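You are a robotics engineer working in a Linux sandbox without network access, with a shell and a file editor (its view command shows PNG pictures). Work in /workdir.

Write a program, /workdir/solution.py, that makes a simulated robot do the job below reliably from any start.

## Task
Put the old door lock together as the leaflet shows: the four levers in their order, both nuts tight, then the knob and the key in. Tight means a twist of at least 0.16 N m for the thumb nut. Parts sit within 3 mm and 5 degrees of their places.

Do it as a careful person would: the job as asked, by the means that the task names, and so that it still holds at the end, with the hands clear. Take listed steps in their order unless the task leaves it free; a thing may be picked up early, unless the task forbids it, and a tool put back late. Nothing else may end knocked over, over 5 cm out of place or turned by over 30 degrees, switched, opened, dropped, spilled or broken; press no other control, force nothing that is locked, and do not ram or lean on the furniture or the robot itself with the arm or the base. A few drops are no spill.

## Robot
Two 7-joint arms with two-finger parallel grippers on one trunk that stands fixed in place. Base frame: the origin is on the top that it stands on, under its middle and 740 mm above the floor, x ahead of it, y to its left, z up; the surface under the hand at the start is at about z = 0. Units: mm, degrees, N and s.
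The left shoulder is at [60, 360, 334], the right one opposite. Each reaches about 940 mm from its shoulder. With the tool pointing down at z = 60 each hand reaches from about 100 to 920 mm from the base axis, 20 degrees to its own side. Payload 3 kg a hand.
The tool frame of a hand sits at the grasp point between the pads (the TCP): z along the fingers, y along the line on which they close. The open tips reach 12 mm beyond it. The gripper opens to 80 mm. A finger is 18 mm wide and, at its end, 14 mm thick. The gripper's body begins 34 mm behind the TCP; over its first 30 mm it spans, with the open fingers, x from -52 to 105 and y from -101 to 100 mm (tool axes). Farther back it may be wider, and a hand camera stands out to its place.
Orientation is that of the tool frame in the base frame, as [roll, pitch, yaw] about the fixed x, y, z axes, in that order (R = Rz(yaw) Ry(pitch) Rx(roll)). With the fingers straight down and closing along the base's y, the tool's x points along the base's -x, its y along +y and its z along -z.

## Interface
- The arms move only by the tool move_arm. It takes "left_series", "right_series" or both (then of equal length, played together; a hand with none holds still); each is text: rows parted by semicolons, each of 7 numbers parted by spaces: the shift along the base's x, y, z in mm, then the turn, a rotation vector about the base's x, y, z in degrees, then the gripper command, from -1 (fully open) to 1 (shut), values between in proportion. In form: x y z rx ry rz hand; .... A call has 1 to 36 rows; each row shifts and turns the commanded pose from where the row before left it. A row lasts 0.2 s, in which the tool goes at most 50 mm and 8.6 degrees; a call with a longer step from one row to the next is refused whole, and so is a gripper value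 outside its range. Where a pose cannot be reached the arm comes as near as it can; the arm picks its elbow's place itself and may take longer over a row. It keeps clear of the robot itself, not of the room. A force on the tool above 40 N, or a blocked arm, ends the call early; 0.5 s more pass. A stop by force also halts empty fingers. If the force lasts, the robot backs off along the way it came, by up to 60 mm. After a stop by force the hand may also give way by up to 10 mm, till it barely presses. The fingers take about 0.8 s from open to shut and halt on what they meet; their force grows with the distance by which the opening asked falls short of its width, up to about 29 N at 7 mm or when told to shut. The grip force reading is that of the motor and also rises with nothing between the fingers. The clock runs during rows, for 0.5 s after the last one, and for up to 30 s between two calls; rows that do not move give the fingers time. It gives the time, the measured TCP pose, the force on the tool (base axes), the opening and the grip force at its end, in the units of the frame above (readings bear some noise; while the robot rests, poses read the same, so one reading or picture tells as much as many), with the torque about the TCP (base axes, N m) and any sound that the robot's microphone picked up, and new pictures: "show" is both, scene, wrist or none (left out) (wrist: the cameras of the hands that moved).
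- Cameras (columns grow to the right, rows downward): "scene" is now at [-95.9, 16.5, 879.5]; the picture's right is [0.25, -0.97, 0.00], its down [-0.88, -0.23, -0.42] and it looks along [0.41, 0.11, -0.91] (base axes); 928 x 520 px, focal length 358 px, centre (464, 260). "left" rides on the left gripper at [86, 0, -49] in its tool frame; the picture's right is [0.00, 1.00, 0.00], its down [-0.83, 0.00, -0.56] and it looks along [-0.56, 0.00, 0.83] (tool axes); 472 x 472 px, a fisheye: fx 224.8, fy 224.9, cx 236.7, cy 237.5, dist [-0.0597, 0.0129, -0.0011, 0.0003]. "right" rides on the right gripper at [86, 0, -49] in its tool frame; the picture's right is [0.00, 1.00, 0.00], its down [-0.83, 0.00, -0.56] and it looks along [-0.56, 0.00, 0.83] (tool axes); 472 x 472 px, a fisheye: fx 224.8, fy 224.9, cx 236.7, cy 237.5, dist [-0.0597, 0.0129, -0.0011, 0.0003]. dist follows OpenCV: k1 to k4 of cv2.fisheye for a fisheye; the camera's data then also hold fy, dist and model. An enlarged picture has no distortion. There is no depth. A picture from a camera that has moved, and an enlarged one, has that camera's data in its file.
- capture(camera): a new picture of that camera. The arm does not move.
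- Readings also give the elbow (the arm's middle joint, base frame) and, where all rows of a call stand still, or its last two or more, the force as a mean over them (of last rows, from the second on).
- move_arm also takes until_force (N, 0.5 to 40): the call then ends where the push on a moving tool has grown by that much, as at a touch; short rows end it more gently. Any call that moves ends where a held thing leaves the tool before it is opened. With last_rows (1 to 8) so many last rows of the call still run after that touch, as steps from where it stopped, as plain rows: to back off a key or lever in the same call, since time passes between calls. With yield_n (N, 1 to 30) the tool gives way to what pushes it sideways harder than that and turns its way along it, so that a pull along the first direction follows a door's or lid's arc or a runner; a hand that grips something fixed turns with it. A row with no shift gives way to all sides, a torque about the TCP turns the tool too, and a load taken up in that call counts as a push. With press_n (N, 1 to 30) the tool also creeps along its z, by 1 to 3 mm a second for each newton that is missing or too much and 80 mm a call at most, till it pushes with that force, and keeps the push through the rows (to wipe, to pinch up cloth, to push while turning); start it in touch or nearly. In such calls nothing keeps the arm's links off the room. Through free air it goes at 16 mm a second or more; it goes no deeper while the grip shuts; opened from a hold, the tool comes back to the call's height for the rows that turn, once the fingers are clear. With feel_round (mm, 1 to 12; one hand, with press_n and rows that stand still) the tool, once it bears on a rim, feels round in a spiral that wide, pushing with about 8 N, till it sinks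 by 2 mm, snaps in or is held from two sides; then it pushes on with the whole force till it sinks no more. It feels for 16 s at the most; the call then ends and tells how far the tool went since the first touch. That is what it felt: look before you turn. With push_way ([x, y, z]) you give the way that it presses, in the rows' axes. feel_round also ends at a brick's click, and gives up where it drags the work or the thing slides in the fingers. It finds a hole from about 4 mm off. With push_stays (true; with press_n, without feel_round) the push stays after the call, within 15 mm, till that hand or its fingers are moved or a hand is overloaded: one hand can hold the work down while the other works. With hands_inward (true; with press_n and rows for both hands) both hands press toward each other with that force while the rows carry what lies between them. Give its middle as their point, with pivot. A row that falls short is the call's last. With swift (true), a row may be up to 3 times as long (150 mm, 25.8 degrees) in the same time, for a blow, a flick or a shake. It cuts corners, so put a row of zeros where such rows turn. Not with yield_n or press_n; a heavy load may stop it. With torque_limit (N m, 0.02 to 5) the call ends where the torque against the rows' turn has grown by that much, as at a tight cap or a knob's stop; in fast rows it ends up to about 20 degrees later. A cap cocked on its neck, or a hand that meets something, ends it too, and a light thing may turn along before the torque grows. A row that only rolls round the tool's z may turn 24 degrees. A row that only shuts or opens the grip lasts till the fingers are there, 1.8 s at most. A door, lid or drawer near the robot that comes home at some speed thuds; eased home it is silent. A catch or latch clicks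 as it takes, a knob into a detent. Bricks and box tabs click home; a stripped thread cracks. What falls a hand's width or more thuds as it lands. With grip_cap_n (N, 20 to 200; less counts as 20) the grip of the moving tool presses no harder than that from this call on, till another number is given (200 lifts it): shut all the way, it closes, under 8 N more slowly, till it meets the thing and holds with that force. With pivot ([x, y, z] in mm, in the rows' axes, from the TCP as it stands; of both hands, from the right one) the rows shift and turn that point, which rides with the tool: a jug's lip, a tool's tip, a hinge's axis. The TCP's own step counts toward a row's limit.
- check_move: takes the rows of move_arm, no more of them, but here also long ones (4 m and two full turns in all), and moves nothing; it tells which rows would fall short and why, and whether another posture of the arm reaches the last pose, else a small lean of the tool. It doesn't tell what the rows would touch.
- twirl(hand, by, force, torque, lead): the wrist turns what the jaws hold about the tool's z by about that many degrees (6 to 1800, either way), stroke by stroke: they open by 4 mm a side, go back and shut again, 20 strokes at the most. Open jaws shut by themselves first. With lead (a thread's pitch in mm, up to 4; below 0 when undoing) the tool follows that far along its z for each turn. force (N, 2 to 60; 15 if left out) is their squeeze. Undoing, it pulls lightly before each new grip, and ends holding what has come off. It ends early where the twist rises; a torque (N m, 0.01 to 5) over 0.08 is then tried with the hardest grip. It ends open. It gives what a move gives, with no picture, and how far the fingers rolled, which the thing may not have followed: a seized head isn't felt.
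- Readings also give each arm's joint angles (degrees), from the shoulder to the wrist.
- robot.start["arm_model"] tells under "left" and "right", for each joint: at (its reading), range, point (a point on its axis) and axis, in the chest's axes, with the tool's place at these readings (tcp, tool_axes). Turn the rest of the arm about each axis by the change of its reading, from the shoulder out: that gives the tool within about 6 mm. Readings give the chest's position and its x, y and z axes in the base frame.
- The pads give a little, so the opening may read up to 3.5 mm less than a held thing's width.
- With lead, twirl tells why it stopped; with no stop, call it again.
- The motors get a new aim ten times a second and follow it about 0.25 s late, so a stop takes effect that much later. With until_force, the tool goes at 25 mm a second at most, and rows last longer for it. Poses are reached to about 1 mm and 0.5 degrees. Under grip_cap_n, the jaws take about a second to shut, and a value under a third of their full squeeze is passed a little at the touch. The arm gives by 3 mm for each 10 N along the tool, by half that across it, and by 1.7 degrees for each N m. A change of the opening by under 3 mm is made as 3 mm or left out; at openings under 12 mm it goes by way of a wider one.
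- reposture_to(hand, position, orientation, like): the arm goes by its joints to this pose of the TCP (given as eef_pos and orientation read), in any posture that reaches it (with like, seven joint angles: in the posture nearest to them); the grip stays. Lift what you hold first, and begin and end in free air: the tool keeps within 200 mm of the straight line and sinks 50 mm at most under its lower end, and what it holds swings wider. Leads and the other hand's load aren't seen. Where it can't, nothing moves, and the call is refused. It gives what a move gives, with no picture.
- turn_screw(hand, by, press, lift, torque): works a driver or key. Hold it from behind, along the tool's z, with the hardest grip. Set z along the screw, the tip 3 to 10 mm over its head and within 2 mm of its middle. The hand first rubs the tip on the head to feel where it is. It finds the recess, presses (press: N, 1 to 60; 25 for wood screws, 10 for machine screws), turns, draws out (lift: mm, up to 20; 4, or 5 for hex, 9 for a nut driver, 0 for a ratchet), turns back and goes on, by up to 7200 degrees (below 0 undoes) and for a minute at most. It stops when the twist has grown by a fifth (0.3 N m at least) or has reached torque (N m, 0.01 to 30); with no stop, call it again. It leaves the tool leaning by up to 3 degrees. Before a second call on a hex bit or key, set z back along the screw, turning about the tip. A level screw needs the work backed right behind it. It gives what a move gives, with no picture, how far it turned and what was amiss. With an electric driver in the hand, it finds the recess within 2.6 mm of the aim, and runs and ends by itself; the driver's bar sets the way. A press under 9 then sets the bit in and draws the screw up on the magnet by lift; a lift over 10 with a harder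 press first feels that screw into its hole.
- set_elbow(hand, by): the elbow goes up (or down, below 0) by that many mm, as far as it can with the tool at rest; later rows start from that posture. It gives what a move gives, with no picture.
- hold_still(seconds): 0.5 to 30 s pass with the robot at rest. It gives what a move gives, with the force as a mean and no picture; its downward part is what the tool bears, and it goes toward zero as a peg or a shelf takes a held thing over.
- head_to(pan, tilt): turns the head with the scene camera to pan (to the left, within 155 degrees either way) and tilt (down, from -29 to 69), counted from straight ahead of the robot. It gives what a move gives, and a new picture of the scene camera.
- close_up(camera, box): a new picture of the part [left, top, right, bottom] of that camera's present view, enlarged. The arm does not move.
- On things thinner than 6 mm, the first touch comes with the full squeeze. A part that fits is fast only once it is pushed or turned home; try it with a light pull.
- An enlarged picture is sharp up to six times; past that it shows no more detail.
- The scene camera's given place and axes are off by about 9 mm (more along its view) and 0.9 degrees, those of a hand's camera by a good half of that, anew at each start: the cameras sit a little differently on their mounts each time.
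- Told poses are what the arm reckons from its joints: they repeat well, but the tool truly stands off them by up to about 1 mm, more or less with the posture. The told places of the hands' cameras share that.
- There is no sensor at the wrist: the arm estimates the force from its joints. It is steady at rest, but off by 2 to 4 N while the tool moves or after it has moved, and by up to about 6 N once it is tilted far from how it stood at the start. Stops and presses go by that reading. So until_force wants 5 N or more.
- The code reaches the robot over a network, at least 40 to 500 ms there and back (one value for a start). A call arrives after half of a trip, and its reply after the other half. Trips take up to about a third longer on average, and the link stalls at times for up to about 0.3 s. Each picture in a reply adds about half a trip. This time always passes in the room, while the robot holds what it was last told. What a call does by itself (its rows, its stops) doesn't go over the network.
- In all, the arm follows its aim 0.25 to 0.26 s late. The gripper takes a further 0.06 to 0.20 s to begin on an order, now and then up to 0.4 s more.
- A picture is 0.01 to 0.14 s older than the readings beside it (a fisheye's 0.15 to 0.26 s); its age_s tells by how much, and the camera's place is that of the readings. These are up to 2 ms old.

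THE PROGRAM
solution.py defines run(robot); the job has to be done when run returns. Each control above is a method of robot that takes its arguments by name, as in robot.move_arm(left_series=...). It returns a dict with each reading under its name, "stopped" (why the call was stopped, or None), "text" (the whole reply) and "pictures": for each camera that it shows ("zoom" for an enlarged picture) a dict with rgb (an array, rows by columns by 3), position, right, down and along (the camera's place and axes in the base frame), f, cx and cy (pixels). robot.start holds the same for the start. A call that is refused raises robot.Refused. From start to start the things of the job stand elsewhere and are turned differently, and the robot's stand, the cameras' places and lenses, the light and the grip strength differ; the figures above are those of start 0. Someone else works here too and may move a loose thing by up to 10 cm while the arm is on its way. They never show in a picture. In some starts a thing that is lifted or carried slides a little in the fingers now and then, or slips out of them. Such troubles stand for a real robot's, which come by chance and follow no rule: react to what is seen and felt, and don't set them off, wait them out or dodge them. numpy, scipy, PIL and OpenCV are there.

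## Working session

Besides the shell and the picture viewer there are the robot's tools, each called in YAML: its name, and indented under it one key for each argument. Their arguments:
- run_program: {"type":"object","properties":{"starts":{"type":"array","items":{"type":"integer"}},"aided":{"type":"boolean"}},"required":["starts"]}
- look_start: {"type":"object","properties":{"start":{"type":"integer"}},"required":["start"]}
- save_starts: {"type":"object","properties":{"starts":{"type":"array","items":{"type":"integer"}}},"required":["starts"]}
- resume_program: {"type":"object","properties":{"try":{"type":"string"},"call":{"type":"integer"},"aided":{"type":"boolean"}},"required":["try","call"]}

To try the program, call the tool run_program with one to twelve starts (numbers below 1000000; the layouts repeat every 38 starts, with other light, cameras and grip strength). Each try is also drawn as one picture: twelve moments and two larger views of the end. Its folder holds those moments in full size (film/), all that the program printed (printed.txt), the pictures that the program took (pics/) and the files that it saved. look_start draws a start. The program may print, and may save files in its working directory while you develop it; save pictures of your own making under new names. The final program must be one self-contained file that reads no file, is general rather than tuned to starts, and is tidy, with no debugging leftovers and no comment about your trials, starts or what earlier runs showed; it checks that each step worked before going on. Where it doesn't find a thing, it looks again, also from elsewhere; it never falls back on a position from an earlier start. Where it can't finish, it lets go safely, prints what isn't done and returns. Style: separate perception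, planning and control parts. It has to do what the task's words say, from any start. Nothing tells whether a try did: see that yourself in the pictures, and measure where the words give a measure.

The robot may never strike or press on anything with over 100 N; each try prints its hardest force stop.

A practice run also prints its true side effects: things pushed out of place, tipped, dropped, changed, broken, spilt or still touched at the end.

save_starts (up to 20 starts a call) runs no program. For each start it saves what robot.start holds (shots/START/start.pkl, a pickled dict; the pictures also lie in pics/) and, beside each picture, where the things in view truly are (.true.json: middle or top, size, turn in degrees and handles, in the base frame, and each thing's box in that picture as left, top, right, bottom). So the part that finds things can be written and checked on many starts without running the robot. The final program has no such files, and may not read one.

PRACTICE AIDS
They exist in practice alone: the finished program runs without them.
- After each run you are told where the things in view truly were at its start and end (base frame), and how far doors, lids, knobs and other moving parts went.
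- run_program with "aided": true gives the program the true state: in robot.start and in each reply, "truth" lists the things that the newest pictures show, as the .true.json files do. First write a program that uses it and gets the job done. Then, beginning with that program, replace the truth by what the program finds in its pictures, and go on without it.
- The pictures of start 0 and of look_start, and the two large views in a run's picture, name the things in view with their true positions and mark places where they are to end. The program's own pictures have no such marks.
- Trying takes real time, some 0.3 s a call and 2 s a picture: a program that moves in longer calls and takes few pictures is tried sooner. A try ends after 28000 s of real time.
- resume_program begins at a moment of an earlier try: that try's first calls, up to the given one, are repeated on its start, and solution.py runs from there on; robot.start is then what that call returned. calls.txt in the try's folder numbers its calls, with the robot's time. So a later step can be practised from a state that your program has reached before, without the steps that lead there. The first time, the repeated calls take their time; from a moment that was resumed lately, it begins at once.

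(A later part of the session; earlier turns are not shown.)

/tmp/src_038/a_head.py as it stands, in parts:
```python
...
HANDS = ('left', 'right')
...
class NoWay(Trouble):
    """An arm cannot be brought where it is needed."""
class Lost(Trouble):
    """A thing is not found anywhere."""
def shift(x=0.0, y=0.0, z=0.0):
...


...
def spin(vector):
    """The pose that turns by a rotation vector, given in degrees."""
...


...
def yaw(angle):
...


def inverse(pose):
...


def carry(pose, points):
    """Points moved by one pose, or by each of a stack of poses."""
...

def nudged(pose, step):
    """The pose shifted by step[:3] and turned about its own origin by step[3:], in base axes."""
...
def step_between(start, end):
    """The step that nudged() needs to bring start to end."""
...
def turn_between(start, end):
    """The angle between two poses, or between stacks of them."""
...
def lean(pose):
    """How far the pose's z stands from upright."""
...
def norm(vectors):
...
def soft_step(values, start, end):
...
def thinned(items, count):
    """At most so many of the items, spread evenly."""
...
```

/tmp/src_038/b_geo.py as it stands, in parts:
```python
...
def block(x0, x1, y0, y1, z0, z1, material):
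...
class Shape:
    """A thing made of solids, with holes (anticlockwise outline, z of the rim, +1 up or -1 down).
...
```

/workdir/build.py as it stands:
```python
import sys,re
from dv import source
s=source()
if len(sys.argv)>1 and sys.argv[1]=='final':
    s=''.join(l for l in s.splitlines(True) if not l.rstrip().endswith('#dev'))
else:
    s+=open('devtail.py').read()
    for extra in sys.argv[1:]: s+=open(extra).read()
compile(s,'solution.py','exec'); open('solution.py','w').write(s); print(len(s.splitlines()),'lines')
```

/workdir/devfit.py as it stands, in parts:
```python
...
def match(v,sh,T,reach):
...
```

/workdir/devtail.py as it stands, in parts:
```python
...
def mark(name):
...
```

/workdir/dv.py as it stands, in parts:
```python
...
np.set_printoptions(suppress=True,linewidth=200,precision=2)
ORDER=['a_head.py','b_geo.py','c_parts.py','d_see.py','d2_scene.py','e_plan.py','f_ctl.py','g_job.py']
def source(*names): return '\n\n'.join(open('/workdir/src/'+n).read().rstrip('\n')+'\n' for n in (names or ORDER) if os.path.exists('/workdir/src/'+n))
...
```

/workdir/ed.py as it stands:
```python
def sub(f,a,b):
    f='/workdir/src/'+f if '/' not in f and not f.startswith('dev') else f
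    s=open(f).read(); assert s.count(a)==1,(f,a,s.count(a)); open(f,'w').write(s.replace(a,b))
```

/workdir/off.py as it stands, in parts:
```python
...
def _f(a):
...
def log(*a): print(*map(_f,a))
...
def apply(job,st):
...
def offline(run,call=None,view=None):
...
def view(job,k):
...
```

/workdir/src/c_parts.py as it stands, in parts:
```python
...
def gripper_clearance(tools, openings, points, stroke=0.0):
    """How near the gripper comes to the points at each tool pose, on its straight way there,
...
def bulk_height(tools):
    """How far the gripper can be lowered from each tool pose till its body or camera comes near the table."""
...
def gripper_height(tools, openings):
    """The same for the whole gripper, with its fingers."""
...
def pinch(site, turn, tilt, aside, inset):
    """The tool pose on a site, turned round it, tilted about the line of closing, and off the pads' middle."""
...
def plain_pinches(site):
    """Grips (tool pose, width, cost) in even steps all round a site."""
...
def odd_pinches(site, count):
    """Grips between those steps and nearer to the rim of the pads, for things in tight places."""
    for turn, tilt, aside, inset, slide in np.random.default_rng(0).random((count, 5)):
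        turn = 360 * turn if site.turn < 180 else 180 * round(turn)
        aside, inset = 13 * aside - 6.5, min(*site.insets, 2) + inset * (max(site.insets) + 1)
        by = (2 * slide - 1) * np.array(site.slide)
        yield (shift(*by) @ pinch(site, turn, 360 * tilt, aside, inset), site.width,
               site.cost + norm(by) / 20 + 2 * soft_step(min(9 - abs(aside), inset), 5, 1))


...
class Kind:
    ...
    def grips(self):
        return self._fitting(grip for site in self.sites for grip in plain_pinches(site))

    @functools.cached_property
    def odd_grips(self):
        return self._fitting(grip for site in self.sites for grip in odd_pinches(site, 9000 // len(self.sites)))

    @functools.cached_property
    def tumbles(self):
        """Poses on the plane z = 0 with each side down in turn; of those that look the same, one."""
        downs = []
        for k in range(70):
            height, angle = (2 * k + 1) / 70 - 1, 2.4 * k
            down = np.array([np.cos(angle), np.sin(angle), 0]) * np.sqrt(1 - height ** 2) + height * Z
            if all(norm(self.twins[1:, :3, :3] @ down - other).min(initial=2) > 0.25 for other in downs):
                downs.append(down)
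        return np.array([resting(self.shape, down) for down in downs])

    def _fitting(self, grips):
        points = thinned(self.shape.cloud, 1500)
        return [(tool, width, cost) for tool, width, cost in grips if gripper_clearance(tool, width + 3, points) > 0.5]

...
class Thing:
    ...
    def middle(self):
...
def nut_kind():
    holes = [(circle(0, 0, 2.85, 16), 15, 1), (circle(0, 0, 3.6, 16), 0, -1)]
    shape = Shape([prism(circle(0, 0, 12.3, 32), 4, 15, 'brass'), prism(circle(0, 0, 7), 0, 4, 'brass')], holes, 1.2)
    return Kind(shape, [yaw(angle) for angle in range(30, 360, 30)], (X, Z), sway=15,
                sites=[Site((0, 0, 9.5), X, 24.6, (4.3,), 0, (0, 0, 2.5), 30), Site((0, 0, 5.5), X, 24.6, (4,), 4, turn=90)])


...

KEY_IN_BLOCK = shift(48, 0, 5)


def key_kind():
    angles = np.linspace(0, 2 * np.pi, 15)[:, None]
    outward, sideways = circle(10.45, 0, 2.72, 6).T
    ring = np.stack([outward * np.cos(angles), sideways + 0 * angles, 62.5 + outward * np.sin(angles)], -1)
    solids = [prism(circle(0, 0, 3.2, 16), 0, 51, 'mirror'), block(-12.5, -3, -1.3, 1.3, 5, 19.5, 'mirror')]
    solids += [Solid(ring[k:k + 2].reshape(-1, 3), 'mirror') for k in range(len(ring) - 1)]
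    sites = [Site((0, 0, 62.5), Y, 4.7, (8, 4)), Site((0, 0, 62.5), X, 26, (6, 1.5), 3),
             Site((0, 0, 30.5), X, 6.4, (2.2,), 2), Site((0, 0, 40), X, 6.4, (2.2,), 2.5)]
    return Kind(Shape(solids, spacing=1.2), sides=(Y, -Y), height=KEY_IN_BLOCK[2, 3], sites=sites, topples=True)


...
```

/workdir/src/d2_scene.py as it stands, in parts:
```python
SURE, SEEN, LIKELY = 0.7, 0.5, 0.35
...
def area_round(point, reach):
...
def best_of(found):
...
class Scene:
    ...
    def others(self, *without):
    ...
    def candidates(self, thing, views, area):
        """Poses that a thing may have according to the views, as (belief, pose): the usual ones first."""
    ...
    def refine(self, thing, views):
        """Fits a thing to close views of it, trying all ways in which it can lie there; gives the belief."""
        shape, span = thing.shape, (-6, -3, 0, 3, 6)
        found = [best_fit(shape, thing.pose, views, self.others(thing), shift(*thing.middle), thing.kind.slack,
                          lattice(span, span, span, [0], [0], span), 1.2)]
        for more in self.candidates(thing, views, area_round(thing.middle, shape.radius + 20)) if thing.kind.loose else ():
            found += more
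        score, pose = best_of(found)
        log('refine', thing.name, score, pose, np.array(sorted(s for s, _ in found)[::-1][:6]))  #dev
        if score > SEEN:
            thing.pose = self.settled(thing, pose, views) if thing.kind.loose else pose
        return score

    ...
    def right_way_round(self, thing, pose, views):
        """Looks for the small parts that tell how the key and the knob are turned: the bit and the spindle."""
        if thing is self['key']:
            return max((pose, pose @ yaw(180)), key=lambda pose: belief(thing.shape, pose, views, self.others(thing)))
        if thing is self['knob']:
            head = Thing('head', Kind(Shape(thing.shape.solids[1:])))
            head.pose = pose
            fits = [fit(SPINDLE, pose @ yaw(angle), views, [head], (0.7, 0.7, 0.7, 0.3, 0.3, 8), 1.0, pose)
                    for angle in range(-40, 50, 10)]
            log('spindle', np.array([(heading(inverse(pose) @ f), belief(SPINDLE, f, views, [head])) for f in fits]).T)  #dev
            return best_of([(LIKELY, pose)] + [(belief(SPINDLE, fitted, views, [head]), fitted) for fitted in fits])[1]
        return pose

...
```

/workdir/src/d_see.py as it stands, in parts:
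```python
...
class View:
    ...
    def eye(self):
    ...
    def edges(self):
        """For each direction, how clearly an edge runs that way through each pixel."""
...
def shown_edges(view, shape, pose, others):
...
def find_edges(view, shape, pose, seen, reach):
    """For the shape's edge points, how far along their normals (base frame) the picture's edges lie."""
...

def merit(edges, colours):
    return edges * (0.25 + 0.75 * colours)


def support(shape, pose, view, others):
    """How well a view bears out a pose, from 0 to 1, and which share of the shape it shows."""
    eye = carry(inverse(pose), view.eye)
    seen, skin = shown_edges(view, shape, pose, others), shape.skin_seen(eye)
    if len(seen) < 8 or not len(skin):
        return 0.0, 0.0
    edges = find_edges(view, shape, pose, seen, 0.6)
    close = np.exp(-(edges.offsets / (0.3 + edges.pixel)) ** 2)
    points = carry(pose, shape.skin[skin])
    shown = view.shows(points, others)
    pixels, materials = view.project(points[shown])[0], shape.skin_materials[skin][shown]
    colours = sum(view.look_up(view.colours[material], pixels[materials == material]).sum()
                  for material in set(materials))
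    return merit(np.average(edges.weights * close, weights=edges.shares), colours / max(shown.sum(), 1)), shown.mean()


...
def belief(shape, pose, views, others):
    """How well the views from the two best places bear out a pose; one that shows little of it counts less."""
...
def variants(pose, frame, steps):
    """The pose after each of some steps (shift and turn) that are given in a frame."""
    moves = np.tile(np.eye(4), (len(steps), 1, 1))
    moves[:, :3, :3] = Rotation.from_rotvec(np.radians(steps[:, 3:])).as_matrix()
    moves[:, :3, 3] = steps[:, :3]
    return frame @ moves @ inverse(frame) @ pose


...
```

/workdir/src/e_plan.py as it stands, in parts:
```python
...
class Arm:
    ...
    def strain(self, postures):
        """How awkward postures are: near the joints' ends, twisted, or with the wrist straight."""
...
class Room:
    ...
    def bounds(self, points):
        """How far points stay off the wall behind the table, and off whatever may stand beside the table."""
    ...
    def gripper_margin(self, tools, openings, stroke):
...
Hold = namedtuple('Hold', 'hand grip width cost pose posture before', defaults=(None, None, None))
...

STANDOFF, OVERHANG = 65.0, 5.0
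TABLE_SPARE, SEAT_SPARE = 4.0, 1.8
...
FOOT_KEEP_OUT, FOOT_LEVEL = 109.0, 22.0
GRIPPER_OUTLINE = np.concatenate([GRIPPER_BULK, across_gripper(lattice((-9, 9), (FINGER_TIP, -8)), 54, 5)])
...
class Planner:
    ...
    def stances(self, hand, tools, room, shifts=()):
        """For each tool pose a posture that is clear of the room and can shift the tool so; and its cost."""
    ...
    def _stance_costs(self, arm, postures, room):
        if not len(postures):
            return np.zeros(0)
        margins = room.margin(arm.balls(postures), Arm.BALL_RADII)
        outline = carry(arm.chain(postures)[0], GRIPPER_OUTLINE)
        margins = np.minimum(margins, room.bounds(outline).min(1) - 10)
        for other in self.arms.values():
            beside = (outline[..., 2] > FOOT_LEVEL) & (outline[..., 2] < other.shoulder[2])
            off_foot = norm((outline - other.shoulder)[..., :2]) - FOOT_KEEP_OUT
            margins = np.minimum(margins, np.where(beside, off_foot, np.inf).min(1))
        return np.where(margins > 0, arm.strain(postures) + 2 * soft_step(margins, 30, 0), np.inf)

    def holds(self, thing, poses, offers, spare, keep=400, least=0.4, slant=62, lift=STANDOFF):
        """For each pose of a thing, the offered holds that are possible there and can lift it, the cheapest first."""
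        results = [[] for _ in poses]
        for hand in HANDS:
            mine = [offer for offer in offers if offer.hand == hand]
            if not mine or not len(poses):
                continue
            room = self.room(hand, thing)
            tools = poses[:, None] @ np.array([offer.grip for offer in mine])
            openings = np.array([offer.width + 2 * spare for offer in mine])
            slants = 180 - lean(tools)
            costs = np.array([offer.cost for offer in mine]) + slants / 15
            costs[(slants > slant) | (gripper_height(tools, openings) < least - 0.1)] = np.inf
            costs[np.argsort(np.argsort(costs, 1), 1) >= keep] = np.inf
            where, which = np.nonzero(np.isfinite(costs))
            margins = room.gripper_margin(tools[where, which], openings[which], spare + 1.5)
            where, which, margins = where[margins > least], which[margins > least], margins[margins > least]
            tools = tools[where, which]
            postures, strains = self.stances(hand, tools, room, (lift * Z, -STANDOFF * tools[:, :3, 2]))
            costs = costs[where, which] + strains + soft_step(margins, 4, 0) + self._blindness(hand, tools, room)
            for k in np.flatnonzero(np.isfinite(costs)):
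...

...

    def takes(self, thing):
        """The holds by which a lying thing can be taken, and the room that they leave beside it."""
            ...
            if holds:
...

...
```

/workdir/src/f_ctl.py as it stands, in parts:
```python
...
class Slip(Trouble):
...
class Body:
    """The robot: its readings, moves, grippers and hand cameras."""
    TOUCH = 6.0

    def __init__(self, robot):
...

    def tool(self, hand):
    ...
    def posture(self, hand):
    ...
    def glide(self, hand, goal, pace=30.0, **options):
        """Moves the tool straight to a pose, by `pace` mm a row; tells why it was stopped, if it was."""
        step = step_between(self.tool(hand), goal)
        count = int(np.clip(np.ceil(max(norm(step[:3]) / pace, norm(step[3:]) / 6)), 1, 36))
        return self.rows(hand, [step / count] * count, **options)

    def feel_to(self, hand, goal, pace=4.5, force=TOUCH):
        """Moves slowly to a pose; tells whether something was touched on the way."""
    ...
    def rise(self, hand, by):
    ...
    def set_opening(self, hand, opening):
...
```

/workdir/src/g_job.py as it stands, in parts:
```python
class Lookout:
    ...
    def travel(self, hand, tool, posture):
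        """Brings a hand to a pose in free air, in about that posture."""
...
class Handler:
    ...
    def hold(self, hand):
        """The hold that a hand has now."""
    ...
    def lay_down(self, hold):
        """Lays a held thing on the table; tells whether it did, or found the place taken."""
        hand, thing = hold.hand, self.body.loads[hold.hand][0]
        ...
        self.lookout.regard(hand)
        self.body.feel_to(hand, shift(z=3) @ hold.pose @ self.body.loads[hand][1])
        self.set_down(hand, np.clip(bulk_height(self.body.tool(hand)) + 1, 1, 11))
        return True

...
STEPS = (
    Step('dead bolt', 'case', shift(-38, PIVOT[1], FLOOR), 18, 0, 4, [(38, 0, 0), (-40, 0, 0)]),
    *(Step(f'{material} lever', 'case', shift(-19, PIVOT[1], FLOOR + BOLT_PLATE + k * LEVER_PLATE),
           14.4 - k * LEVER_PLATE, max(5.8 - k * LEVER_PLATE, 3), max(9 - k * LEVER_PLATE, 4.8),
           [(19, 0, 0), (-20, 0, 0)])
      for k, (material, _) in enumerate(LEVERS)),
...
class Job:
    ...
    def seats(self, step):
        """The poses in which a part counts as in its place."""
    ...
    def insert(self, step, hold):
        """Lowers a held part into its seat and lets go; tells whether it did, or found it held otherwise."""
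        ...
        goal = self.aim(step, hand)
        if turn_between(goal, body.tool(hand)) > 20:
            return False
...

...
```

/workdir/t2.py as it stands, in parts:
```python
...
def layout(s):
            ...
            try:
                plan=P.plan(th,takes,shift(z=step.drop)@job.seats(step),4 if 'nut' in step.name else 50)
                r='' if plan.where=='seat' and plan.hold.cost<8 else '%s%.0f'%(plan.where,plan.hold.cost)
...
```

```bash
cd /workdir && grep -E 'force on the tool|above 40|exceed|blocked' runs/039_start3/log.txt | grep -v changed | cut -c1-220 | head; grep -E 'GAVE|FAKE|=====' runs/039_start3/log.txt | cut -c1-130 | grep -v hover
```

```text
[2314 v611 5093s] stopped move_arm stopped in row 11 (left hand): the force on the tool passed its limit at 102 N (the readings are from after the stop); the commanded pose is now the measured one
[2316 v611 5095s] stopped move_arm stopped in row 1 (left hand): the force on the tool passed its limit at 40 N (the readings are from after the stop); the commanded pose is now the measured one
[298 v0 439s] ===== latch (128 MB)
[350 v15 542s] ===== cover (250 MB)
[378 v24 586s] FAKE DROP cover [-1.57  6.59]
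[378 v24 586s] ===== dropped (250 MB)
[475 v72 1984s] GAVE UP cover the cover does not come to its place (there is no way to grip the cover)
[475 v72 1984s] ===== first nut (330 MB)
[1025 v238 2915s] GAVE UP first nut the first nut does not come to its place (it could not be gripped as needed)
[1026 v238 2916s] ===== second nut (330 MB)
[1598 v404 3829s] GAVE UP second nut the second nut does not come to its place (it could not be gripped as needed)
[1599 v404 3829s] ===== knob (330 MB)
[1619 v407 3857s] FAKE DROP knob [-65.52  16.44]
[1619 v407 3857s] ===== dropped (330 MB)
[2220 v587 4948s] GAVE UP knob the knob does not come to its place (there is no place for the knob)
[2221 v587 4949s] ===== key (330 MB)
[2778 v746 5691s] GAVE UP key the key does not come to its place (there is no way to grip the key)
[2781 v746 5695s] ===== end (330 MB)
```

```bash
cd /workdir && export OPENBLAS_NUM_THREADS=1; awk -F'[[ ]' '$2>=2275 && $2<=2345' runs/039_start3/log.txt | sed -E 's/ +/ /g' | grep -v -E 'flat|place ' | cut -c1-170 | tail -22; grep -A9 -E '^#(2313|2314) ' runs/039_start3/replies.txt | grep -E '^#|left_(eef|ori|contact)' | cut -c1-220; python3 sv.py 039 26,27,609,610 4 0.8 cover,key
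```

```text
[2303 v608 5076s] track key 0.63 [ 0.03 -0.01 0. 0. 0. 0.02]
[2305 v608 5077s] approach 0 False [-0.79 -0.03 -0. -0.5 -0.1 -0.2 ]
[2306 v608 5078s] gap 4.80 6.40
[2308 v609 5080s] track key 0.86 [-0.01 0.63 0.67 0.34 2.24 0.02]
[2308 v609 5081s] then table <0.4 9.2 29.9 | -173.7 -89.7 -98.6> <187.7 -120.0 8.2 | 90.0 0.0 -90.0>
[2313 v611 5090s] track key 0.87 [ 0.07 0.09 -0. -0.5 0.01 -0.01]
[2314 v611 5093s] stopped move_arm stopped in row 11 (left hand): the force on the tool passed its limit at 102 N (the readings are from after the stop); the commanded po
[2315 v611 5094s] set down False <187.9 -126.5 49.7 | -89.8 56.3 90.4>
[2316 v611 5095s] stopped move_arm stopped in row 1 (left hand): the force on the tool passed its limit at 40 N (the readings are from after the stop); the commanded pose
[2324 v613 5107s] refine key 0.64 <173.9 -187.3 1.1 | 89.2 -3.2 -129.8> [0.64 0.6 0.6 0.52 0.49 0.48]
[2324 v613 5107s] sits? key [-198.17 56.27 -27.9 113.79 -50.57 95.09]
[2324 v613 5109s] TROUBLE there is no way to grip the key
[2330 v615 5118s] refine key 0.58 <175.7 -187.2 5.3 | 91.1 -0.7 -129.3> [0.58 0.57 0.55 0.46 0.43 0.43]
[2330 v615 5118s] sits? key [-197.11 55.94 -26.32 113.75 -52.91 98.25]
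[2330 v615 5119s] plan key table left <0.0 10.5 62.5 | 90.0 90.0 0.0> 5.86 6.16 [ 62.8 32.44 16.03 131.06 -26.47 19.43 -117.58] [ 76.56 28.29 -0.01 136.07 -0.01 15.64 76.
[2336 v616 5128s] track key 0.60 [ 0.16 1.47 0. -0. 0. 0.36]
[2337 v616 5129s] approach 22 False [ 0.85 -0.15 0.5 -0.19 -0.23 -0.29]
[2338 v617 5130s] track key 0.63 [-0.13 -0.33 0. 0. 0. -1.3 ]
[2340 v617 5131s] approach 0 False [-0.08 0.04 -0.4 0. -0. 0.1 ]
[2341 v617 5133s] gap 24.00 26
[2343 v618 5135s] track key 0.72 [ 0.12 0.08 0.01 -0.48 1.06 -0.68]
[2343 v618 5135s] then table <0.6 10.3 62.6 | -125.8 89.1 143.1> <117.4 -101.2 8.2 | 90.0 0.0 60.0>
#2313 close_up {'camera': 'left', 'box': [152, 200, 299, 350]}
#2314 move_arm {'left_series': '-0.014 0.021 -2.675 -5.979 0.013 0.002 1.000;-0.014 0.021 -2.675 -5.979 0.013 0.002 1.000;-0.014 0.021 -2.675 -5.979 0.013 0.002 1.000;-0.014 0.021 -2.675 -5.979 0.013 0.002 1.000;-0.014 0
left_eef_pos: [158.3, -117.2, 56.3]
left_orientation: [-127.6, 0.0, -179.4]
left_contact_force: [1.3, 7.5, -3.2]
```

View /tmp/a.png

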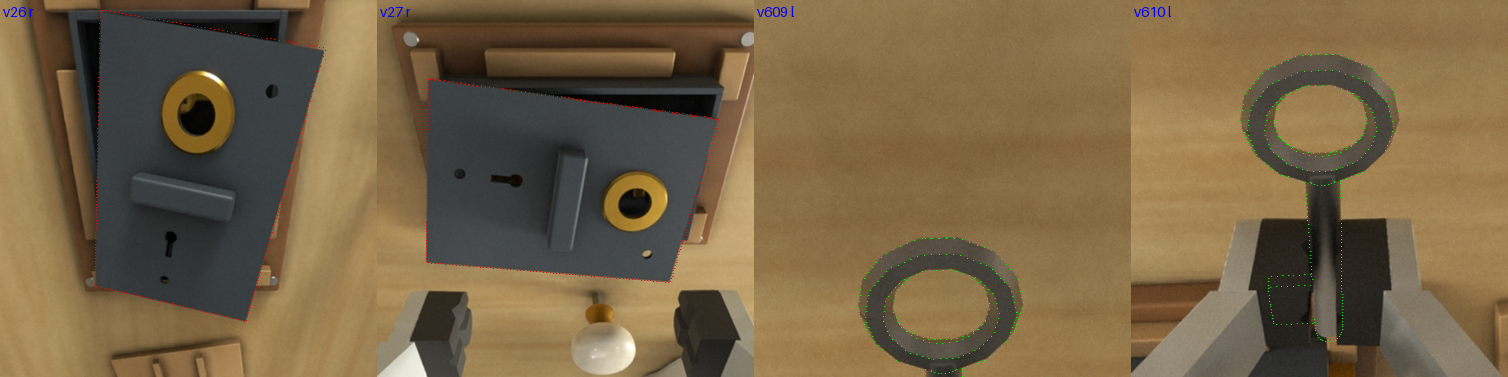

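```bash
cd /workdir && cat > /tmp/e6.py <<'EOF'
from ed import sub
sub('f_ctl.py','''        step = step_between(self.tool(hand), goal)
        count = int(np.clip(np.ceil(max(norm(step[:3]) / pace, norm(step[3:]) / 6)), 1, 36))
''','''        step = step_between(self.tool(hand), goal)
        if norm(step[3:]) > self.SMALL_TURN:
            raise NoWay(f'the {hand} hand would have to turn too far so near to things')
        count = int(np.clip(np.ceil(max(norm(step[:3]), 2 * norm(step[3:])) / pace), 1, 36))
''')
sub('f_ctl.py','    TOUCH = 6.0\n','    TOUCH, SMALL_TURN = 6.0, 15.0\n')
sub('g_job.py','''        if turn_between(goal, body.tool(hand)) > 20:''','''        if turn_between(goal, body.tool(hand)) > body.SMALL_TURN - 3:''')
sub('g_job.py','''        """Lays a held thing on the table; tells whether it did, or found the place taken."""''','''        """Lays a held thing on the table; tells whether it did, or found the place taken or the thing held otherwise."""''')
sub('g_job.py','''        self.body.feel_to(hand, shift(z=3) @ hold.pose @ self.body.loads[hand][1])
''','''        goal = shift(z=3) @ hold.pose @ self.body.loads[hand][1]
        if turn_between(goal, self.body.tool(hand)) > self.body.SMALL_TURN - 3:
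            return False
        self.body.feel_to(hand, shift(z=max(-bulk_height(goal), 0)) @ goal)
''')
sub('d_see.py','''    close = np.exp(-(edges.offsets / (0.3 + edges.pixel)) ** 2)
''','')
sub('d_see.py','''    return merit(np.average(edges.weights * close, weights=edges.shares), colours''','''    return merit(np.average(matches(edges), weights=edges.shares), colours''')
sub('d_see.py','''def merit(edges, colours):''','''def matches(edges):
    """For each edge point, how clearly the picture has an edge just there."""
    return edges.weights * np.exp(-(edges.offsets / (0.3 + edges.pixel)) ** 2)


def evidence(shape, pose, views, others):
    """How much of a shape's edges the views bear out, less what they speak against."""
    sights = [(view, shown_edges(view, shape, pose, others)) for view in views]
    found = [find_edges(view, shape, pose, seen, 0.6) for view, seen in sights if len(seen) > 5]
    return sum(edges.shares @ (matches(edges) - 0.45) for edges in found)


def merit(edges, colours):''')
sub('d2_scene.py','''        score, pose = best_of(found)
        log('refine', thing.name, score, pose, np.array(sorted(s for s, _ in found)[::-1][:6]))  #dev
        if score > SEEN:
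''','''        score = best_of(found)[0]
        log('refine', thing.name, score, best_of(found)[1], np.array(sorted(s for s, _ in found)[::-1][:6]))  #dev
        if score > SEEN:
            pose = max((pose for rival, pose in found if rival > score - 0.1),
                       key=lambda pose: evidence(shape, pose, views, self.others(thing)))
            log('chosen', pose, evidence(shape, pose, views, self.others(thing)), evidence(shape, best_of(found)[1], views, self.others(thing))) if turn_between(pose, best_of(found)[1]) > 10 else None  #dev
''')
sub('d2_scene.py','''            return max((pose, pose @ yaw(180)), key=lambda pose: belief(thing.shape, pose, views, self.others(thing)))
''','''            kept, turned = (evidence(KEY_BIT, pose @ yaw(angle), views, self.others(thing)) for angle in (0, 180))
            log('bit', kept, turned)  #dev
            return pose @ yaw(180) if turned > max(kept, 0) + 4 else pose
''')
sub('c_parts.py','''KEY_IN_BLOCK = shift(48, 0, 5)
''','''KEY_IN_BLOCK = shift(48, 0, 5)
KEY_BIT = Shape([block(-12.5, -3, -1.3, 1.3, 5, 19.5, 'mirror')], spacing=1.0)
''')
sub('c_parts.py',"""0, 51, 'mirror'), block(-12.5, -3, -1.3, 1.3, 5, 19.5, 'mirror')]""","""0, 51, 'mirror'), *KEY_BIT.solids]""")
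sub('c_parts.py','''            if all(norm(self.twins''','''            if (len(self.rests) > 1 or self.leans or height < -0.6) and all(norm(self.twins''')
EOF
PYTHONPATH=. python3 /tmp/e6.py; grep -n "shares" src/b_geo.py | head -4
cat > t6.py <<'EOF'
# replays the refines of runs with the present code: t6.py RUN [name] ; prints those that differ or all with a name
from off import *
from off import _f
import off,re,warnings; warnings.simplefilter('ignore')
KEY={'first nut':'nut','second nut':'nut','follower':'follower','knob':'door knob','key':'door key','latch':'latch','cover':'cover','dead bolt':'dead bolt'}
quiet=[]; off.log=lambda *a: quiet.append(' '.join(map(_f,a)))
job=offline(sys.argv[1]); S=job.scene; only=sys.argv[2:]; last=None; n=0
for line in open(job.dir+'/log.txt'):
    m=re.match(r'\[\d+ v(\d+) \d+s\] refine (.*?) (\d\.\d+) (<.*>)',line)
    if not m or (only and m[2] not in only and m[1] not in only) or m[2] in('case','leaflet'): continue
    k=int(m[1]); th=S[m[2]]; vs=[view(job,k-2),view(job,k-1)]; apply(job,vs[1].d['before']); quiet.clear(); t0=time.time()
    sc=S.refine(th,vs); n+=1
    ts=[t for t in vs[1].d['truth'] or [] if KEY.get(th.name,th.name.split()[0]+' lo') in t['name']]
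    t=min(ts,key=lambda t:norm(np.array(t['centre'])-th.middle)) if ts else None
    bad=t is None or norm(np.array(t['centre'])-th.middle)>3.5
    if only or bad and sc>SEEN or any(q.startswith('chosen') for q in quiet):
        print(k,th.name,'%.2f'%sc,_f(th.pose),'mid',th.middle.round(),'true',t and (t['centre'],t['yaw'],t['tilt']),'was',m[3],m[4],[q[-14:] for q in quiet if q.startswith('chosen')],'%.0fs'%(time.time()-t0))
print(n,'refines')
EOF
export OPENBLAS_NUM_THREADS=1; (python3 t6.py 039 28 | cut -c1-230; python3 t6.py 038_start22 | cut -c1-230) > /tmp/o1.txt 2>&1 & (python3 t6.py 038_start3| cut -c1-230;  python3 t6.py 038_start2 | cut -c1-230) > /tmp/o2.txt 2>&1; wait; cat /tmp/o1.txt /tmp/o2.txt
```

```text
96:        (self.points, self.tangents, self.first, self.second, self.shares, self.rims,
28 cover 0.89 <346.5 -192.4 51.0 | -168.4 -2.1 81.1> mid [ 345. -192.   42.] true ([348.0, -192.0, 56.0], -99.0, 12) was 0.89 <346.5 -192.4 51.0 | -168.4 -2.1 81.1> [] 19s
1 refines
36 knob 0.85 <181.5 -73.0 0.0 | 0.0 0.0 46.8> mid [182. -73.  32.] true ([181.0, -73.0, 33.0], -136.0, 0) was 0.85 <180.5 -72.3 0.6 | 1.2 0.9 16.5> ['8> 87.23 87.14'] 2s
52 first nut 0.81 <296.9 -254.5 0.0 | 0.0 0.0 2.5> mid [ 297. -254.    8.] true ([297.0, -254.0, 8.0], 147.0, 0) was 0.81 <296.7 -254.4 0.0 | 0.6 0.8 16.9> ['4> 73.81 73.35'] 1s
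21 refines
52 first nut 0.85 <515.7 -444.4 0.0 | 0.0 0.0 2.9> mid [ 516. -444.    8.] true ([516.0, -444.0, 8.0], 97.0, 0) was 0.85 <515.7 -444.3 0.0 | 0.4 -0.0 25.5> ['0> 88.34 88.13'] 1s
172 latch 0.64 <524.0 181.2 6.3 | -88.7 1.9 -89.9> mid [530. 181.  10.] true ([531.0, 181.0, 11.0], -90.0, 90) was 0.64 <525.2 181.2 5.0 | -76.6 2.1 -90.1> [' 166.32 159.16'] 2s
22 refines
36 knob 0.82 <442.3 -266.3 0.0 | 0.0 0.0 87.3> mid [ 442. -266.   32.] true ([442.0, -266.0, 33.0], -15.0, 0) was 0.82 <442.5 -266.2 0.9 | -0.1 -0.2 70.8> ['3> 91.72 89.56'] 2s
54 second nut 0.79 <159.1 55.9 0.0 | 0.0 0.0 24.3> mid [159.  56.   8.] true ([159.0, 56.0, 8.0], 14.0, 0) was 0.79 <159.2 55.9 -0.1 | 0.3 -0.5 -10.4> ['8> 72.69 69.54'] 1s
16 refines
```

```bash
cd /workdir && cat > /tmp/t.py <<'EOF'
import sys; sys.path.insert(0,'/workdir')
from off import *
from off import _f
job=offline('039',view=25); S=job.scene; th=S['cover']; th.fallen=True
for ks in ((24,25),(26,27)):
    vs=[view(job,k) for k in ks]; t0=time.time()
    for found in S.candidates(th,vs,area_round((350,-195),190 if ks[0]==24 else 112)):
        print(ks,'%.0fs'%(time.time()-t0),[('%.2f'%s,_f(p),round(evidence(th.shape,p,vs,S.others(th)))) for s,p in sorted(found,key=lambda i:-i[0])[:3]])
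print(len(th.kind.tumbles),[len(S[n].kind.tumbles) for n in ('first nut','knob','key','brass lever','follower')])
EOF
OPENBLAS_NUM_THREADS=1 python3 /tmp/t.py
```

```text
(24, 25) 0s []
(24, 25) 19s [('0.64', '<345.5 -192.2 46.8 | -12.2 3.0 -99.3>', 286), ('0.64', '<345.5 -192.2 46.7 | -11.9 3.0 -99.2>', 286), ('0.64', '<345.5 -192.1 46.6 | -11.5 2.8 -99.1>', 283)]
(26, 27) 0s []
(26, 27) 19s [('0.76', '<345.9 -192.2 47.8 | -11.7 2.3 -98.9>', 397), ('0.76', '<345.9 -192.2 47.9 | -11.7 2.2 -98.9>', 397), ('0.76', '<345.9 -192.2 47.8 | -11.6 2.2 -98.9>', 396)]
14 [13, 25, 70, 36, 36]
```

```bash
cd /workdir && sed -i "s/4 if 'nut' in step.name else 50)/4 if 'nut' in step.name else 20 if step.name=='knob' else 50)/" t2.py && export OPENBLAS_NUM_THREADS=1; (timeout 560 python3 t2.py $(seq 0 2 37) > /tmp/o1.txt 2>&1 &  timeout 560 python3 t2.py $(seq 1 2 37) > /tmp/o2.txt 2>&1; wait); sort -n /tmp/o1.txt /tmp/o2.txt | sed -E "s/\{.*\}//; s/[\[\]']//g" | cut -c1-150
```

```text
0  copper lever:seat9 | black lever:seat9 | follower:seat12 | latch:table4 | knob:seat9 14s
1  dead bolt:table7 | steel lever:seat8 | copper lever:table2 | black lever:seat11 17s
2  brass lever:seat8 | copper lever:seat12 | latch:table12 17s
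3  copper lever:seat12 | cover:seat9 | second nut:table1 19s
4  cover:seat11 | second nut:NOGRIP[ 116. -257.] 14s
5  brass lever:seat19 | steel lever:seat19 | copper lever:seat14 | black lever:NOGRIP[253. 404.] | latch:table8 | first nut:NOGRIP[  37. -224.] 25s
6  brass lever:seat11 | copper lever:seat14 | black lever:seat14 | latch:table11 | first nut:table5 15s
7  copper lever:seat16 | second nut:missing 11s
8  copper lever:seat8 | latch:seat14 | cover:missing | knob:table6 12s
9  copper lever:seat9 | second nut:NOGRIP[  41. -477.] | knob:table8 | key:seat10 17s
10  latch:table11 | second nut:table4 17s
11  copper lever:seat12 | second nut:seat9 | knob:seat10 15s
12  copper lever:seat9 15s
13  dead bolt:seat8 | brass lever:seat12 | steel lever:seat9 | black lever:seat10 | cover:seat9 | second nut:missing 10s
14  copper lever:seat9 | second nut:table7 | knob:table10 20s
15  brass lever:seat12 | copper lever:seat16 | latch:seat9 | second nut:table4 12s
16  second nut:missing 9s
17  dead bolt:seat11 | copper lever:missing | latch:table14 16s
18  copper lever:seat16 | latch:table2 | second nut:table12 15s
19  copper lever:seat9 | black lever:seat10 11s
20  black lever:seat9 | latch:table7 12s
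21  brass lever:hand0 | black lever:seat9 16s
22  cover:seat11 13s
23   11s
24  dead bolt:seat11 | brass lever:seat10 | copper lever:seat13 | first nut:table7 12s
25  cover:missing 11s
26  copper lever:seat9 | cover:seat8 12s
27  latch:seat11 | knob:table9 14s
28  copper lever:seat17 | latch:table4 | cover:seat11 | second nut:table2 21s
29  copper lever:seat12 11s
30  dead bolt:NOGRIP[254. 458.] | steel lever:seat11 | copper lever:seat10 | knob:seat9 13s
31  dead bolt:table3 | copper lever:seat11 | black lever:seat11 | cover:seat8 | first nut:table2 20s
32  latch:table1 | cover:seat10 | second nut:table3 19s
33  black lever:NOGRIP[335. 233.] | latch:table3 | cover:seat9 21s
34  copper lever:seat17 | latch:table0 | cover:seat10 18s
35  dead bolt:seat10 | steel lever:seat13 | copper lever:seat9 | black lever:seat11 | second nut:table6 19s
36  brass lever:seat8 | copper lever:seat11 | black lever:seat13 11s
37  copper lever:seat11 | cover:seat9 11s
```

```bash
cd /workdir && sed -n '/^def shift/,/^def inverse/p' src/a_head.py && grep -n "odd" src/*.py | grep -v "odd = \|len(odd)\|, odd\])"
```

```text
def shift(x=0.0, y=0.0, z=0.0):
    pose = np.eye(4)
    pose[:3, 3] = x, y, z
    return pose


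def posed(origin, axes):
    pose = shift(*origin)
    pose[:3, :3] = Rotation.from_matrix(np.transpose(axes)).as_matrix()
    return pose


def spin(vector):
    """The pose that turns by a rotation vector, given in degrees."""
    pose = np.eye(4)
    pose[:3, :3] = Rotation.from_rotvec(np.radians(vector)).as_matrix()
    return pose


def roll(angle):
    return spin([angle, 0, 0])


def pitch(angle):
    return spin([0, angle, 0])


def yaw(angle):
    return spin([0, 0, angle])


def inverse(pose):
src/c_parts.py:86:def odd_pinches(site, count):
src/c_parts.py:125:    def odd_grips(self):
src/c_parts.py:126:        return self._fitting(grip for site in self.sites for grip in odd_pinches(site, 9000 // len(self.sites)))
src/e_plan.py:263:    def offers(thing, odd=False):
src/e_plan.py:264:        return [Hold(hand, *grip) for hand in HANDS for grip in (thing.kind.odd_grips if odd else thing.kind.grips)]
src/e_plan.py:268:        for odd, spare in itertools.product((False, True), (TABLE_SPARE, SEAT_SPARE)):
src/e_plan.py:269:            holds = self.holds(thing, thing.pose[None], self.offers(thing, odd), spare, 4000,
src/e_plan.py:270:                               lift=2 if odd else STANDOFF)[0]
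```

```bash
cd /workdir && cat > /tmp/e7.py <<'EOF'
from ed import sub
sub('a_head.py','''    pose = np.eye(4)
    pose[:3, 3] = x, y, z
    return pose
''','''    offset = np.stack(np.broadcast_arrays(x, y, z), -1)
    pose = np.tile(np.eye(4), (*offset.shape[:-1], 1, 1))
    pose[..., :3, 3] = offset
    return pose
''')
sub('a_head.py','''    pose = np.eye(4)
    pose[:3, :3] = Rotation.from_rotvec(np.radians(vector)).as_matrix()
''','''    pose = np.tile(np.eye(4), (*np.shape(vector)[:-1], 1, 1))
    pose[..., :3, :3] = Rotation.from_rotvec(np.radians(vector)).as_matrix()
''')
sub('a_head.py','spin([angle, 0, 0])','spin(np.multiply.outer(angle, X))')
sub('a_head.py','spin([0, angle, 0])','spin(np.multiply.outer(angle, Y))')
sub('a_head.py','spin([0, 0, angle])','spin(np.multiply.outer(angle, Z))')
sub('d_see.py','''    moves = np.tile(np.eye(4), (len(steps), 1, 1))
    moves[:, :3, :3] = Rotation.from_rotvec(np.radians(steps[:, 3:])).as_matrix()
    moves[:, :3, 3] = steps[:, :3]
    return frame @ moves @ inverse(frame) @ pose
''','''    return frame @ shift(*steps[:, :3].T) @ spin(steps[:, 3:]) @ inverse(frame) @ pose
''')
sub('c_parts.py','''    """Grips between those steps and nearer to the rim of the pads, for things in tight places."""
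    for turn, tilt, aside, inset, slide in np.random.default_rng(0).random((count, 5)):
        turn = 360 * turn if site.turn < 180 else 180 * round(turn)
        aside, inset = 13 * aside - 6.5, min(*site.insets, 2) + inset * (max(site.insets) + 1)
        by = (2 * slide - 1) * np.array(site.slide)
        yield (shift(*by) @ pinch(site, turn, 360 * tilt, aside, inset), site.width,
               site.cost + norm(by) / 20 + 2 * soft_step(min(9 - abs(aside), inset), 5, 1))
''','''    """Tool poses between those steps and nearer to the rim of the pads, for tight places; and their costs."""
    turn, tilt, aside, inset, slide = np.random.default_rng(0).random((5, count))
    turn = 360 * turn if site.turn < 180 else 180 * np.round(turn)
    aside, inset = 13 * aside - 6.5, min(*site.insets, 2) + inset * (max(site.insets) + 1)
    by = np.outer(2 * slide - 1, site.slide)
    return (shift(*by.T) @ pinch(site, turn, 360 * tilt, aside, inset),
            site.cost + norm(by) / 20 + 2 * soft_step(np.minimum(9 - np.abs(aside), inset), 5, 1))
''')
sub('c_parts.py','''        return self._fitting(grip for site in self.sites for grip in plain_pinches(site))

    @functools.cached_property
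    def odd_grips(self):
        return self._fitting(grip for site in self.sites for grip in odd_pinches(site, 9000 // len(self.sites)))
''','''        return self.fitting(grip for site in self.sites for grip in plain_pinches(site))
''')
sub('c_parts.py','def _fitting(self, grips):\n','def fitting(self, grips):\n        """Those of the grips in which the gripper is clear of the thing itself."""\n')
sub('e_plan.py','''    def offers(thing, odd=False):
        return [Hold(hand, *grip) for hand in HANDS for grip in (thing.kind.odd_grips if odd else thing.kind.grips)]
''','''    def offers(thing):
        return [Hold(hand, *grip) for hand in HANDS for grip in thing.kind.grips]

    def odd_offers(self, thing):
        """Unusual holds that keep clear of what is round a thing where it lies."""
        room, grips = self.room(HANDS[0], thing), []
        for site in thing.kind.sites:
            tools, costs = odd_pinches(site, 160000 // len(thing.kind.sites))
            placed, opening = thing.pose @ tools, site.width + 2 * SEAT_SPARE
            left = np.flatnonzero(180 - lean(placed) < STEEPEST)
            left = left[gripper_height(placed[left], opening) > 0.3]
            left = left[self.foot_margin(carry(placed[left], GRIPPER_OUTLINE)) > 0][:12000 // len(thing.kind.sites)]
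            left = left[room.gripper_margin(placed[left], np.full(len(left), opening), SEAT_SPARE + 1.5) > 0.4]
            grips += [(tools[k], site.width, costs[k]) for k in left]
        return [Hold(hand, *grip) for grip in thing.kind.fitting(thinned(grips, 3000)) for hand in HANDS]
''')
sub('e_plan.py','''        for odd, spare in itertools.product((False, True), (TABLE_SPARE, SEAT_SPARE)):
            holds = self.holds(thing, thing.pose[None], self.offers(thing, odd), spare, 4000,
                               lift=2 if odd else STANDOFF)[0]
            if holds:
                return holds[:400], spare
''','''        for offering, lift in ((self.offers, STANDOFF), (self.odd_offers, 2)):
            offers = offering(thing)
            for spare in (TABLE_SPARE, SEAT_SPARE):
                holds = self.holds(thing, thing.pose[None], offers, spare, 4000, lift=lift)[0]
                if holds:
                    return holds[:400], spare
''')
sub('e_plan.py','''        margins = np.minimum(margins, room.bounds(outline).min(1) - 10)
        for other in self.arms.values():
            beside = (outline[..., 2] > FOOT_LEVEL) & (outline[..., 2] < other.shoulder[2])
            off_foot = norm((outline - other.shoulder)[..., :2]) - FOOT_KEEP_OUT
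            margins = np.minimum(margins, np.where(beside, off_foot, np.inf).min(1))
        return np.where(margins > 0, arm.strain(postures) + 2 * soft_step(margins, 30, 0), np.inf)
''','''        margins = np.minimum.reduce([margins, room.bounds(outline).min(1) - 10, self.foot_margin(outline)])
        return np.where(margins > 0, arm.strain(postures) + 2 * soft_step(margins, 30, 0), np.inf)

    def foot_margin(self, points):
        """How far points stay out of the space that the robot keeps round the feet of its arms."""
        x, y, z = np.moveaxis(points, -1, 0)
        return np.min([np.where((z > FOOT_LEVEL) & (z < top), np.hypot(x - x0, y - y0), np.inf).min(-1)
                       for x0, y0, top in (arm.shoulder for arm in self.arms.values())], 0) - FOOT_KEEP_OUT
''')
sub('e_plan.py','slant=62, lift','slant=STEEPEST, lift')
sub('e_plan.py','STANDOFF, OVERHANG = 65.0, 5.0','STANDOFF, OVERHANG, STEEPEST = 65.0, 5.0, 62.0')
EOF
PYTHONPATH=. python3 /tmp/e7.py; grep -A3 "^def thinned" src/a_head.py; export OPENBLAS_NUM_THREADS=1; (python3 t2.py 4 9 > /tmp/o1.txt 2>&1 & python3 t2.py 5 30 > /tmp/o2.txt 2>&1; wait); cat /tmp/o1.txt /tmp/o2.txt | cut -c1-250
```

```text
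def thinned(items, count):
    """At most so many of the items, spread evenly."""
    return items[np.linspace(0, len(items) - 1, count).astype(int)] if len(items) > count else items

4 {'dead bolt': (12, 12), 'latch': (5, 4)} cover:seat11 | second nut:NOGRIP[ 116. -257.] 13s
9 {'dead bolt': (13, 15), 'latch': (8, 0)} copper lever:seat9 | second nut:table11 | knob:table8 | key:seat10 16s
5 {'latch': (18, 0), 'knob': (-16, 70)} brass lever:hand1 | steel lever:seat19 | copper lever:seat14 | black lever:seat19 | latch:table8 | first nut:table9 33s
30 {'latch': (13, 24)} dead bolt:seat18 | steel lever:seat11 | copper lever:seat10 | knob:seat9 17s
```

```bash
cd /workdir && python3 - <<'EOF'
import sys; sys.path.insert(0,'.')
from ed import sub
sub('e_plan.py','thing.kind.fitting(thinned(grips, 3000))','thing.kind.fitting(grips[::len(grips) // 3000 + 1])')
EOF
cat > /tmp/t.py <<'EOF'
import sys; sys.path.insert(0,'/workdir')
from t2 import *
from off import _f
layout(4); th=S['second nut']
for t in S.others(): print(t.name,t.middle.round()) if norm(t.middle-th.middle)<200 else 0
for s in STEPS[:9]: S[s.name].pose=job.seats(s)[0]
site=th.kind.sites[0]; tools,c=odd_pinches(site,200000); pl=th.pose@tools; op=site.width+3.6
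k=np.flatnonzero(180-lean(pl)<62); k=k[gripper_height(pl[k],op)>0.3]; fm=P.foot_margin(carry(pl[k],GRIPPER_OUTLINE)); print(len(k),(fm>0).sum(),fm.max()); k=k[fm>0]
room=P.room('left',th); m=room.gripper_margin(pl[k],np.full(len(k),op),3.3); print((m>0.4).sum(),m.max())
for o in S.others(th):
    mo=gripper_clearance(pl[k],np.full(len(k),op),carry(o.pose,thinned(o.shape.cloud,3000)),3.3)
    if (mo<0.4).any(): print(o.name,(mo<0.4).sum())
k=k[m>0.4]
for h in HANDS:
    r=P.room(h,th); print(h,[np.isfinite(P.stances(h,pl[k],r,sh)[1]).sum() for sh in ((),(2*Z,),(2*Z,-STANDOFF*pl[k][:,:3,2]))])
print([_f(p) for p in pl[k[:3]]])
EOF
OPENBLAS_NUM_THREADS=1 python3 /tmp/t.py
```

```text
second nut [ 116. -257.    8.]
35808 2 2.56977580440865
2 21.66048240661621
left [np.int64(2), np.int64(2), np.int64(2)]
right [np.int64(0), np.int64(0), np.int64(0)]
['<121.1 -249.3 15.6 | 180.0 35.1 56.5>', '<121.8 -248.4 16.0 | 180.0 35.4 55.8>']
```

```bash
cd /workdir && cat > /tmp/e8.py <<'EOF'
from ed import sub
sub('c_parts.py','''def odd_pinches(site, count):
    """Tool poses between those steps and nearer to the rim of the pads, for tight places; and their costs."""
    turn, tilt, aside, inset, slide = np.random.default_rng(0).random((5, count))
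''','''def odd_pinches(site, choices):
    """Tool poses between those steps and nearer to the rim of the pads, and their costs.
    Each is chosen by five numbers between 0 and 1."""
    turn, tilt, aside, inset, slide = choices.T
''')
sub('c_parts.py','(4.3,), 0, (0, 0, 2.5), 30)','(4.3,), 0, (0, 0, 3.5), 30)')
s=open('/workdir/src/e_plan.py').read()
a=s.index('    def odd_offers'); b=s.index('    def takes(')
s=s[:a]+'''    def odd_offers(self, thing):
        """Unusual holds for a thing in a tight place, bred from random ones for keeping clear of all round it."""
        room, random, grips = self.room(HANDS[0], thing), np.random.default_rng(0), []
        count = 1500 // len(thing.kind.sites)
        for site in thing.kind.sites:
            choices, opening = random.random((40 * count, 5)), site.width + 2 * SEAT_SPARE
            for spread in (0.1, 0.05, 0.02, 0):
                tools, costs = odd_pinches(site, choices)
                placed = thing.pose @ tools
                margins = np.minimum(lean(placed) - 180 + STEEPEST, gripper_height(placed, opening) + 1)
                best = np.argsort(-np.minimum(margins, 1.5), kind='stable')[:6 * count]
                margins = np.minimum.reduce([
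                    margins[best], self.foot_margin(carry(placed[best], GRIPPER_OUTLINE)) - 1,
                    room.gripper_margin(placed[best], np.full(len(best), opening), SEAT_SPARE + 1.5) + 1])
                best = best[np.argsort(-np.minimum(margins, 1.5), kind='stable')[:count]]
                parents = choices[random.choice(best[:count // 4], 5 * count)]
                children = parents + spread * random.normal(size=parents.shape) * [0.5, 0.2, 2, 2, 2]
                choices = np.concatenate([choices[best], np.clip(children, 0, 1)])
            grips += [(tools[k], site.width, costs[k]) for k in best]
        return [Hold(hand, *grip) for grip in thing.kind.fitting(grips) for hand in HANDS]

'''+s[b:]
open('/workdir/src/e_plan.py','w').write(s)
EOF
PYTHONPATH=. python3 /tmp/e8.py; export OPENBLAS_NUM_THREADS=1; (python3 t2.py 4 9 > /tmp/o1.txt 2>&1 & python3 t2.py 5 30 > /tmp/o2.txt 2>&1; wait); cat /tmp/o1.txt /tmp/o2.txt | cut -c1-250
cat > /tmp/t.py <<'EOF'
import sys; sys.path.insert(0,'/workdir')
from t2 import *
from off import _f
for l,n in ((4,'second nut'),(9,'second nut'),(5,'first nut')):
    layout(l); th=S[n]
    for s in STEPS[:8]: S[s.name].pose=job.seats(s)[0]
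    t0=time.time(); hs,sp=P.takes(th); print(l,len(hs),sp,'%.0fs'%(time.time()-t0))
    for h in hs[:2]: print('  ',h.hand,_f(h.pose@h.grip),'%.1f'%h.cost,h.posture.round(),P.foot_margin(carry(h.pose@h.grip,GRIPPER_OUTLINE)).round(1))
EOF
python3 /tmp/t.py
```

```text
4 {'dead bolt': (12, 12), 'latch': (5, 4)} cover:seat11 | second nut:table11 23s
9 {'dead bolt': (13, 15), 'latch': (8, 0)} copper lever:seat9 | second nut:table10 | knob:table8 | key:seat10 22s
5 {'latch': (18, 0), 'knob': (-16, 70)} brass lever:seat11 | steel lever:seat19 | copper lever:seat14 | black lever:hand1 | latch:table8 | first nut:table10 56s
30 {'latch': (13, 24)} dead bolt:table10 | steel lever:seat11 | copper lever:seat10 | knob:seat9 27s
4 325 4.0 7s
   right <119.2 -251.4 19.4 | -180.0 -54.2 -119.8> 6.8 [ 61.  20.  -0. 164.   1.  50.  -0.] 1.5
   right <119.8 -251.0 19.3 | -180.0 -53.9 -122.4> 6.9 [ 60.  20.  -0. 164.   2.  49.  -0.] 1.5
9 121 4.0 6s
   right <40.4 -482.1 19.3 | 180.0 -54.7 83.8> 6.1 [-98.  21.   0. 164.  -2.  50.   0.] 2.4
   right <40.3 -483.0 19.3 | 180.0 -54.1 83.7> 6.5 [-98.  21.   0. 164.  -2.  50.   0.] 2.2
5 92 4.0 8s
   right <39.0 -220.9 16.4 | -180.0 -51.3 -123.1> 5.6 [ 88.  20.  -5. 165.  30.  48.  -5.] 3.8
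   right <38.0 -222.4 17.4 | -180.0 -51.9 -121.5> 5.7 [ 89.  20.  -5. 165.  28.  49.  -5.] 3.4
```

```bash
cd /workdir && cat > drop.py <<'EOF'
# test harness: lets some parts fall once over or near the lock, and ends a run that gets nowhere
_insert, _advance = Job.insert, Job.advance
_H = {'rng': None, 'count': {}}
DROPS, DROP = 3, None
def _dropping_insert(self, step, hold):
    if _H['rng'] is None:
        _H['rng'] = r = np.random.default_rng(int(abs(self.scene['knob'].pose[0, 3] * 1000)) if self.scene['knob'].pose is not None else 0)
        near = any(self.scene[n].pose is not None and norm(np.abs(self.scene[n].middle[:2]) - [60, 360]) < 145 for n in ('first nut', 'second nut'))
        _H['drop'] = list(DROP if DROP is not None else ['knob', 'key'][:DROPS] if near else r.choice([s.name for s in STEPS], DROPS, replace=False))
        log('WILL DROP', _H['drop'])
    if step.name not in _H['drop']: return _insert(self, step, hold)
    _H['drop'].remove(step.name); r = _H['rng']
    b, hand, thing = self.body, hold.hand, self.scene[step.name]
    self.lookout.travel(hand, shift(z=STANDOFF) @ hold.pose @ hold.grip, hold.posture)
    off = r.normal(size=2) * r.choice([4, 20])
    b.glide(hand, nudged(b.tool(hand), np.array([*off, -r.uniform(0, 12), *np.clip(r.normal(size=3) * 5, -7, 7)])))
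    b.loads.pop(hand); w = b.opening(hand)
    b.set_opening(hand, min(w + 8, 80)); b.rise(hand, 10); b.set_opening(hand, 0)
    log('FAKE DROP', step.name, off); thing.inspected, thing.fallen = False, True; mark('dropped')
    raise Slip(thing)
Job.insert = _dropping_insert
def _counted(self, step):
    _H['count'][step.name] = n = _H['count'].get(step.name, 0) + 1
    if n > 8: log('TROUBLE GAVE UP', step.name); raise Lost('dev limit')
    return _advance(self, step)
Job.advance = _counted
EOF
python3 build.py drop.py
```

```text
2585 lines
```

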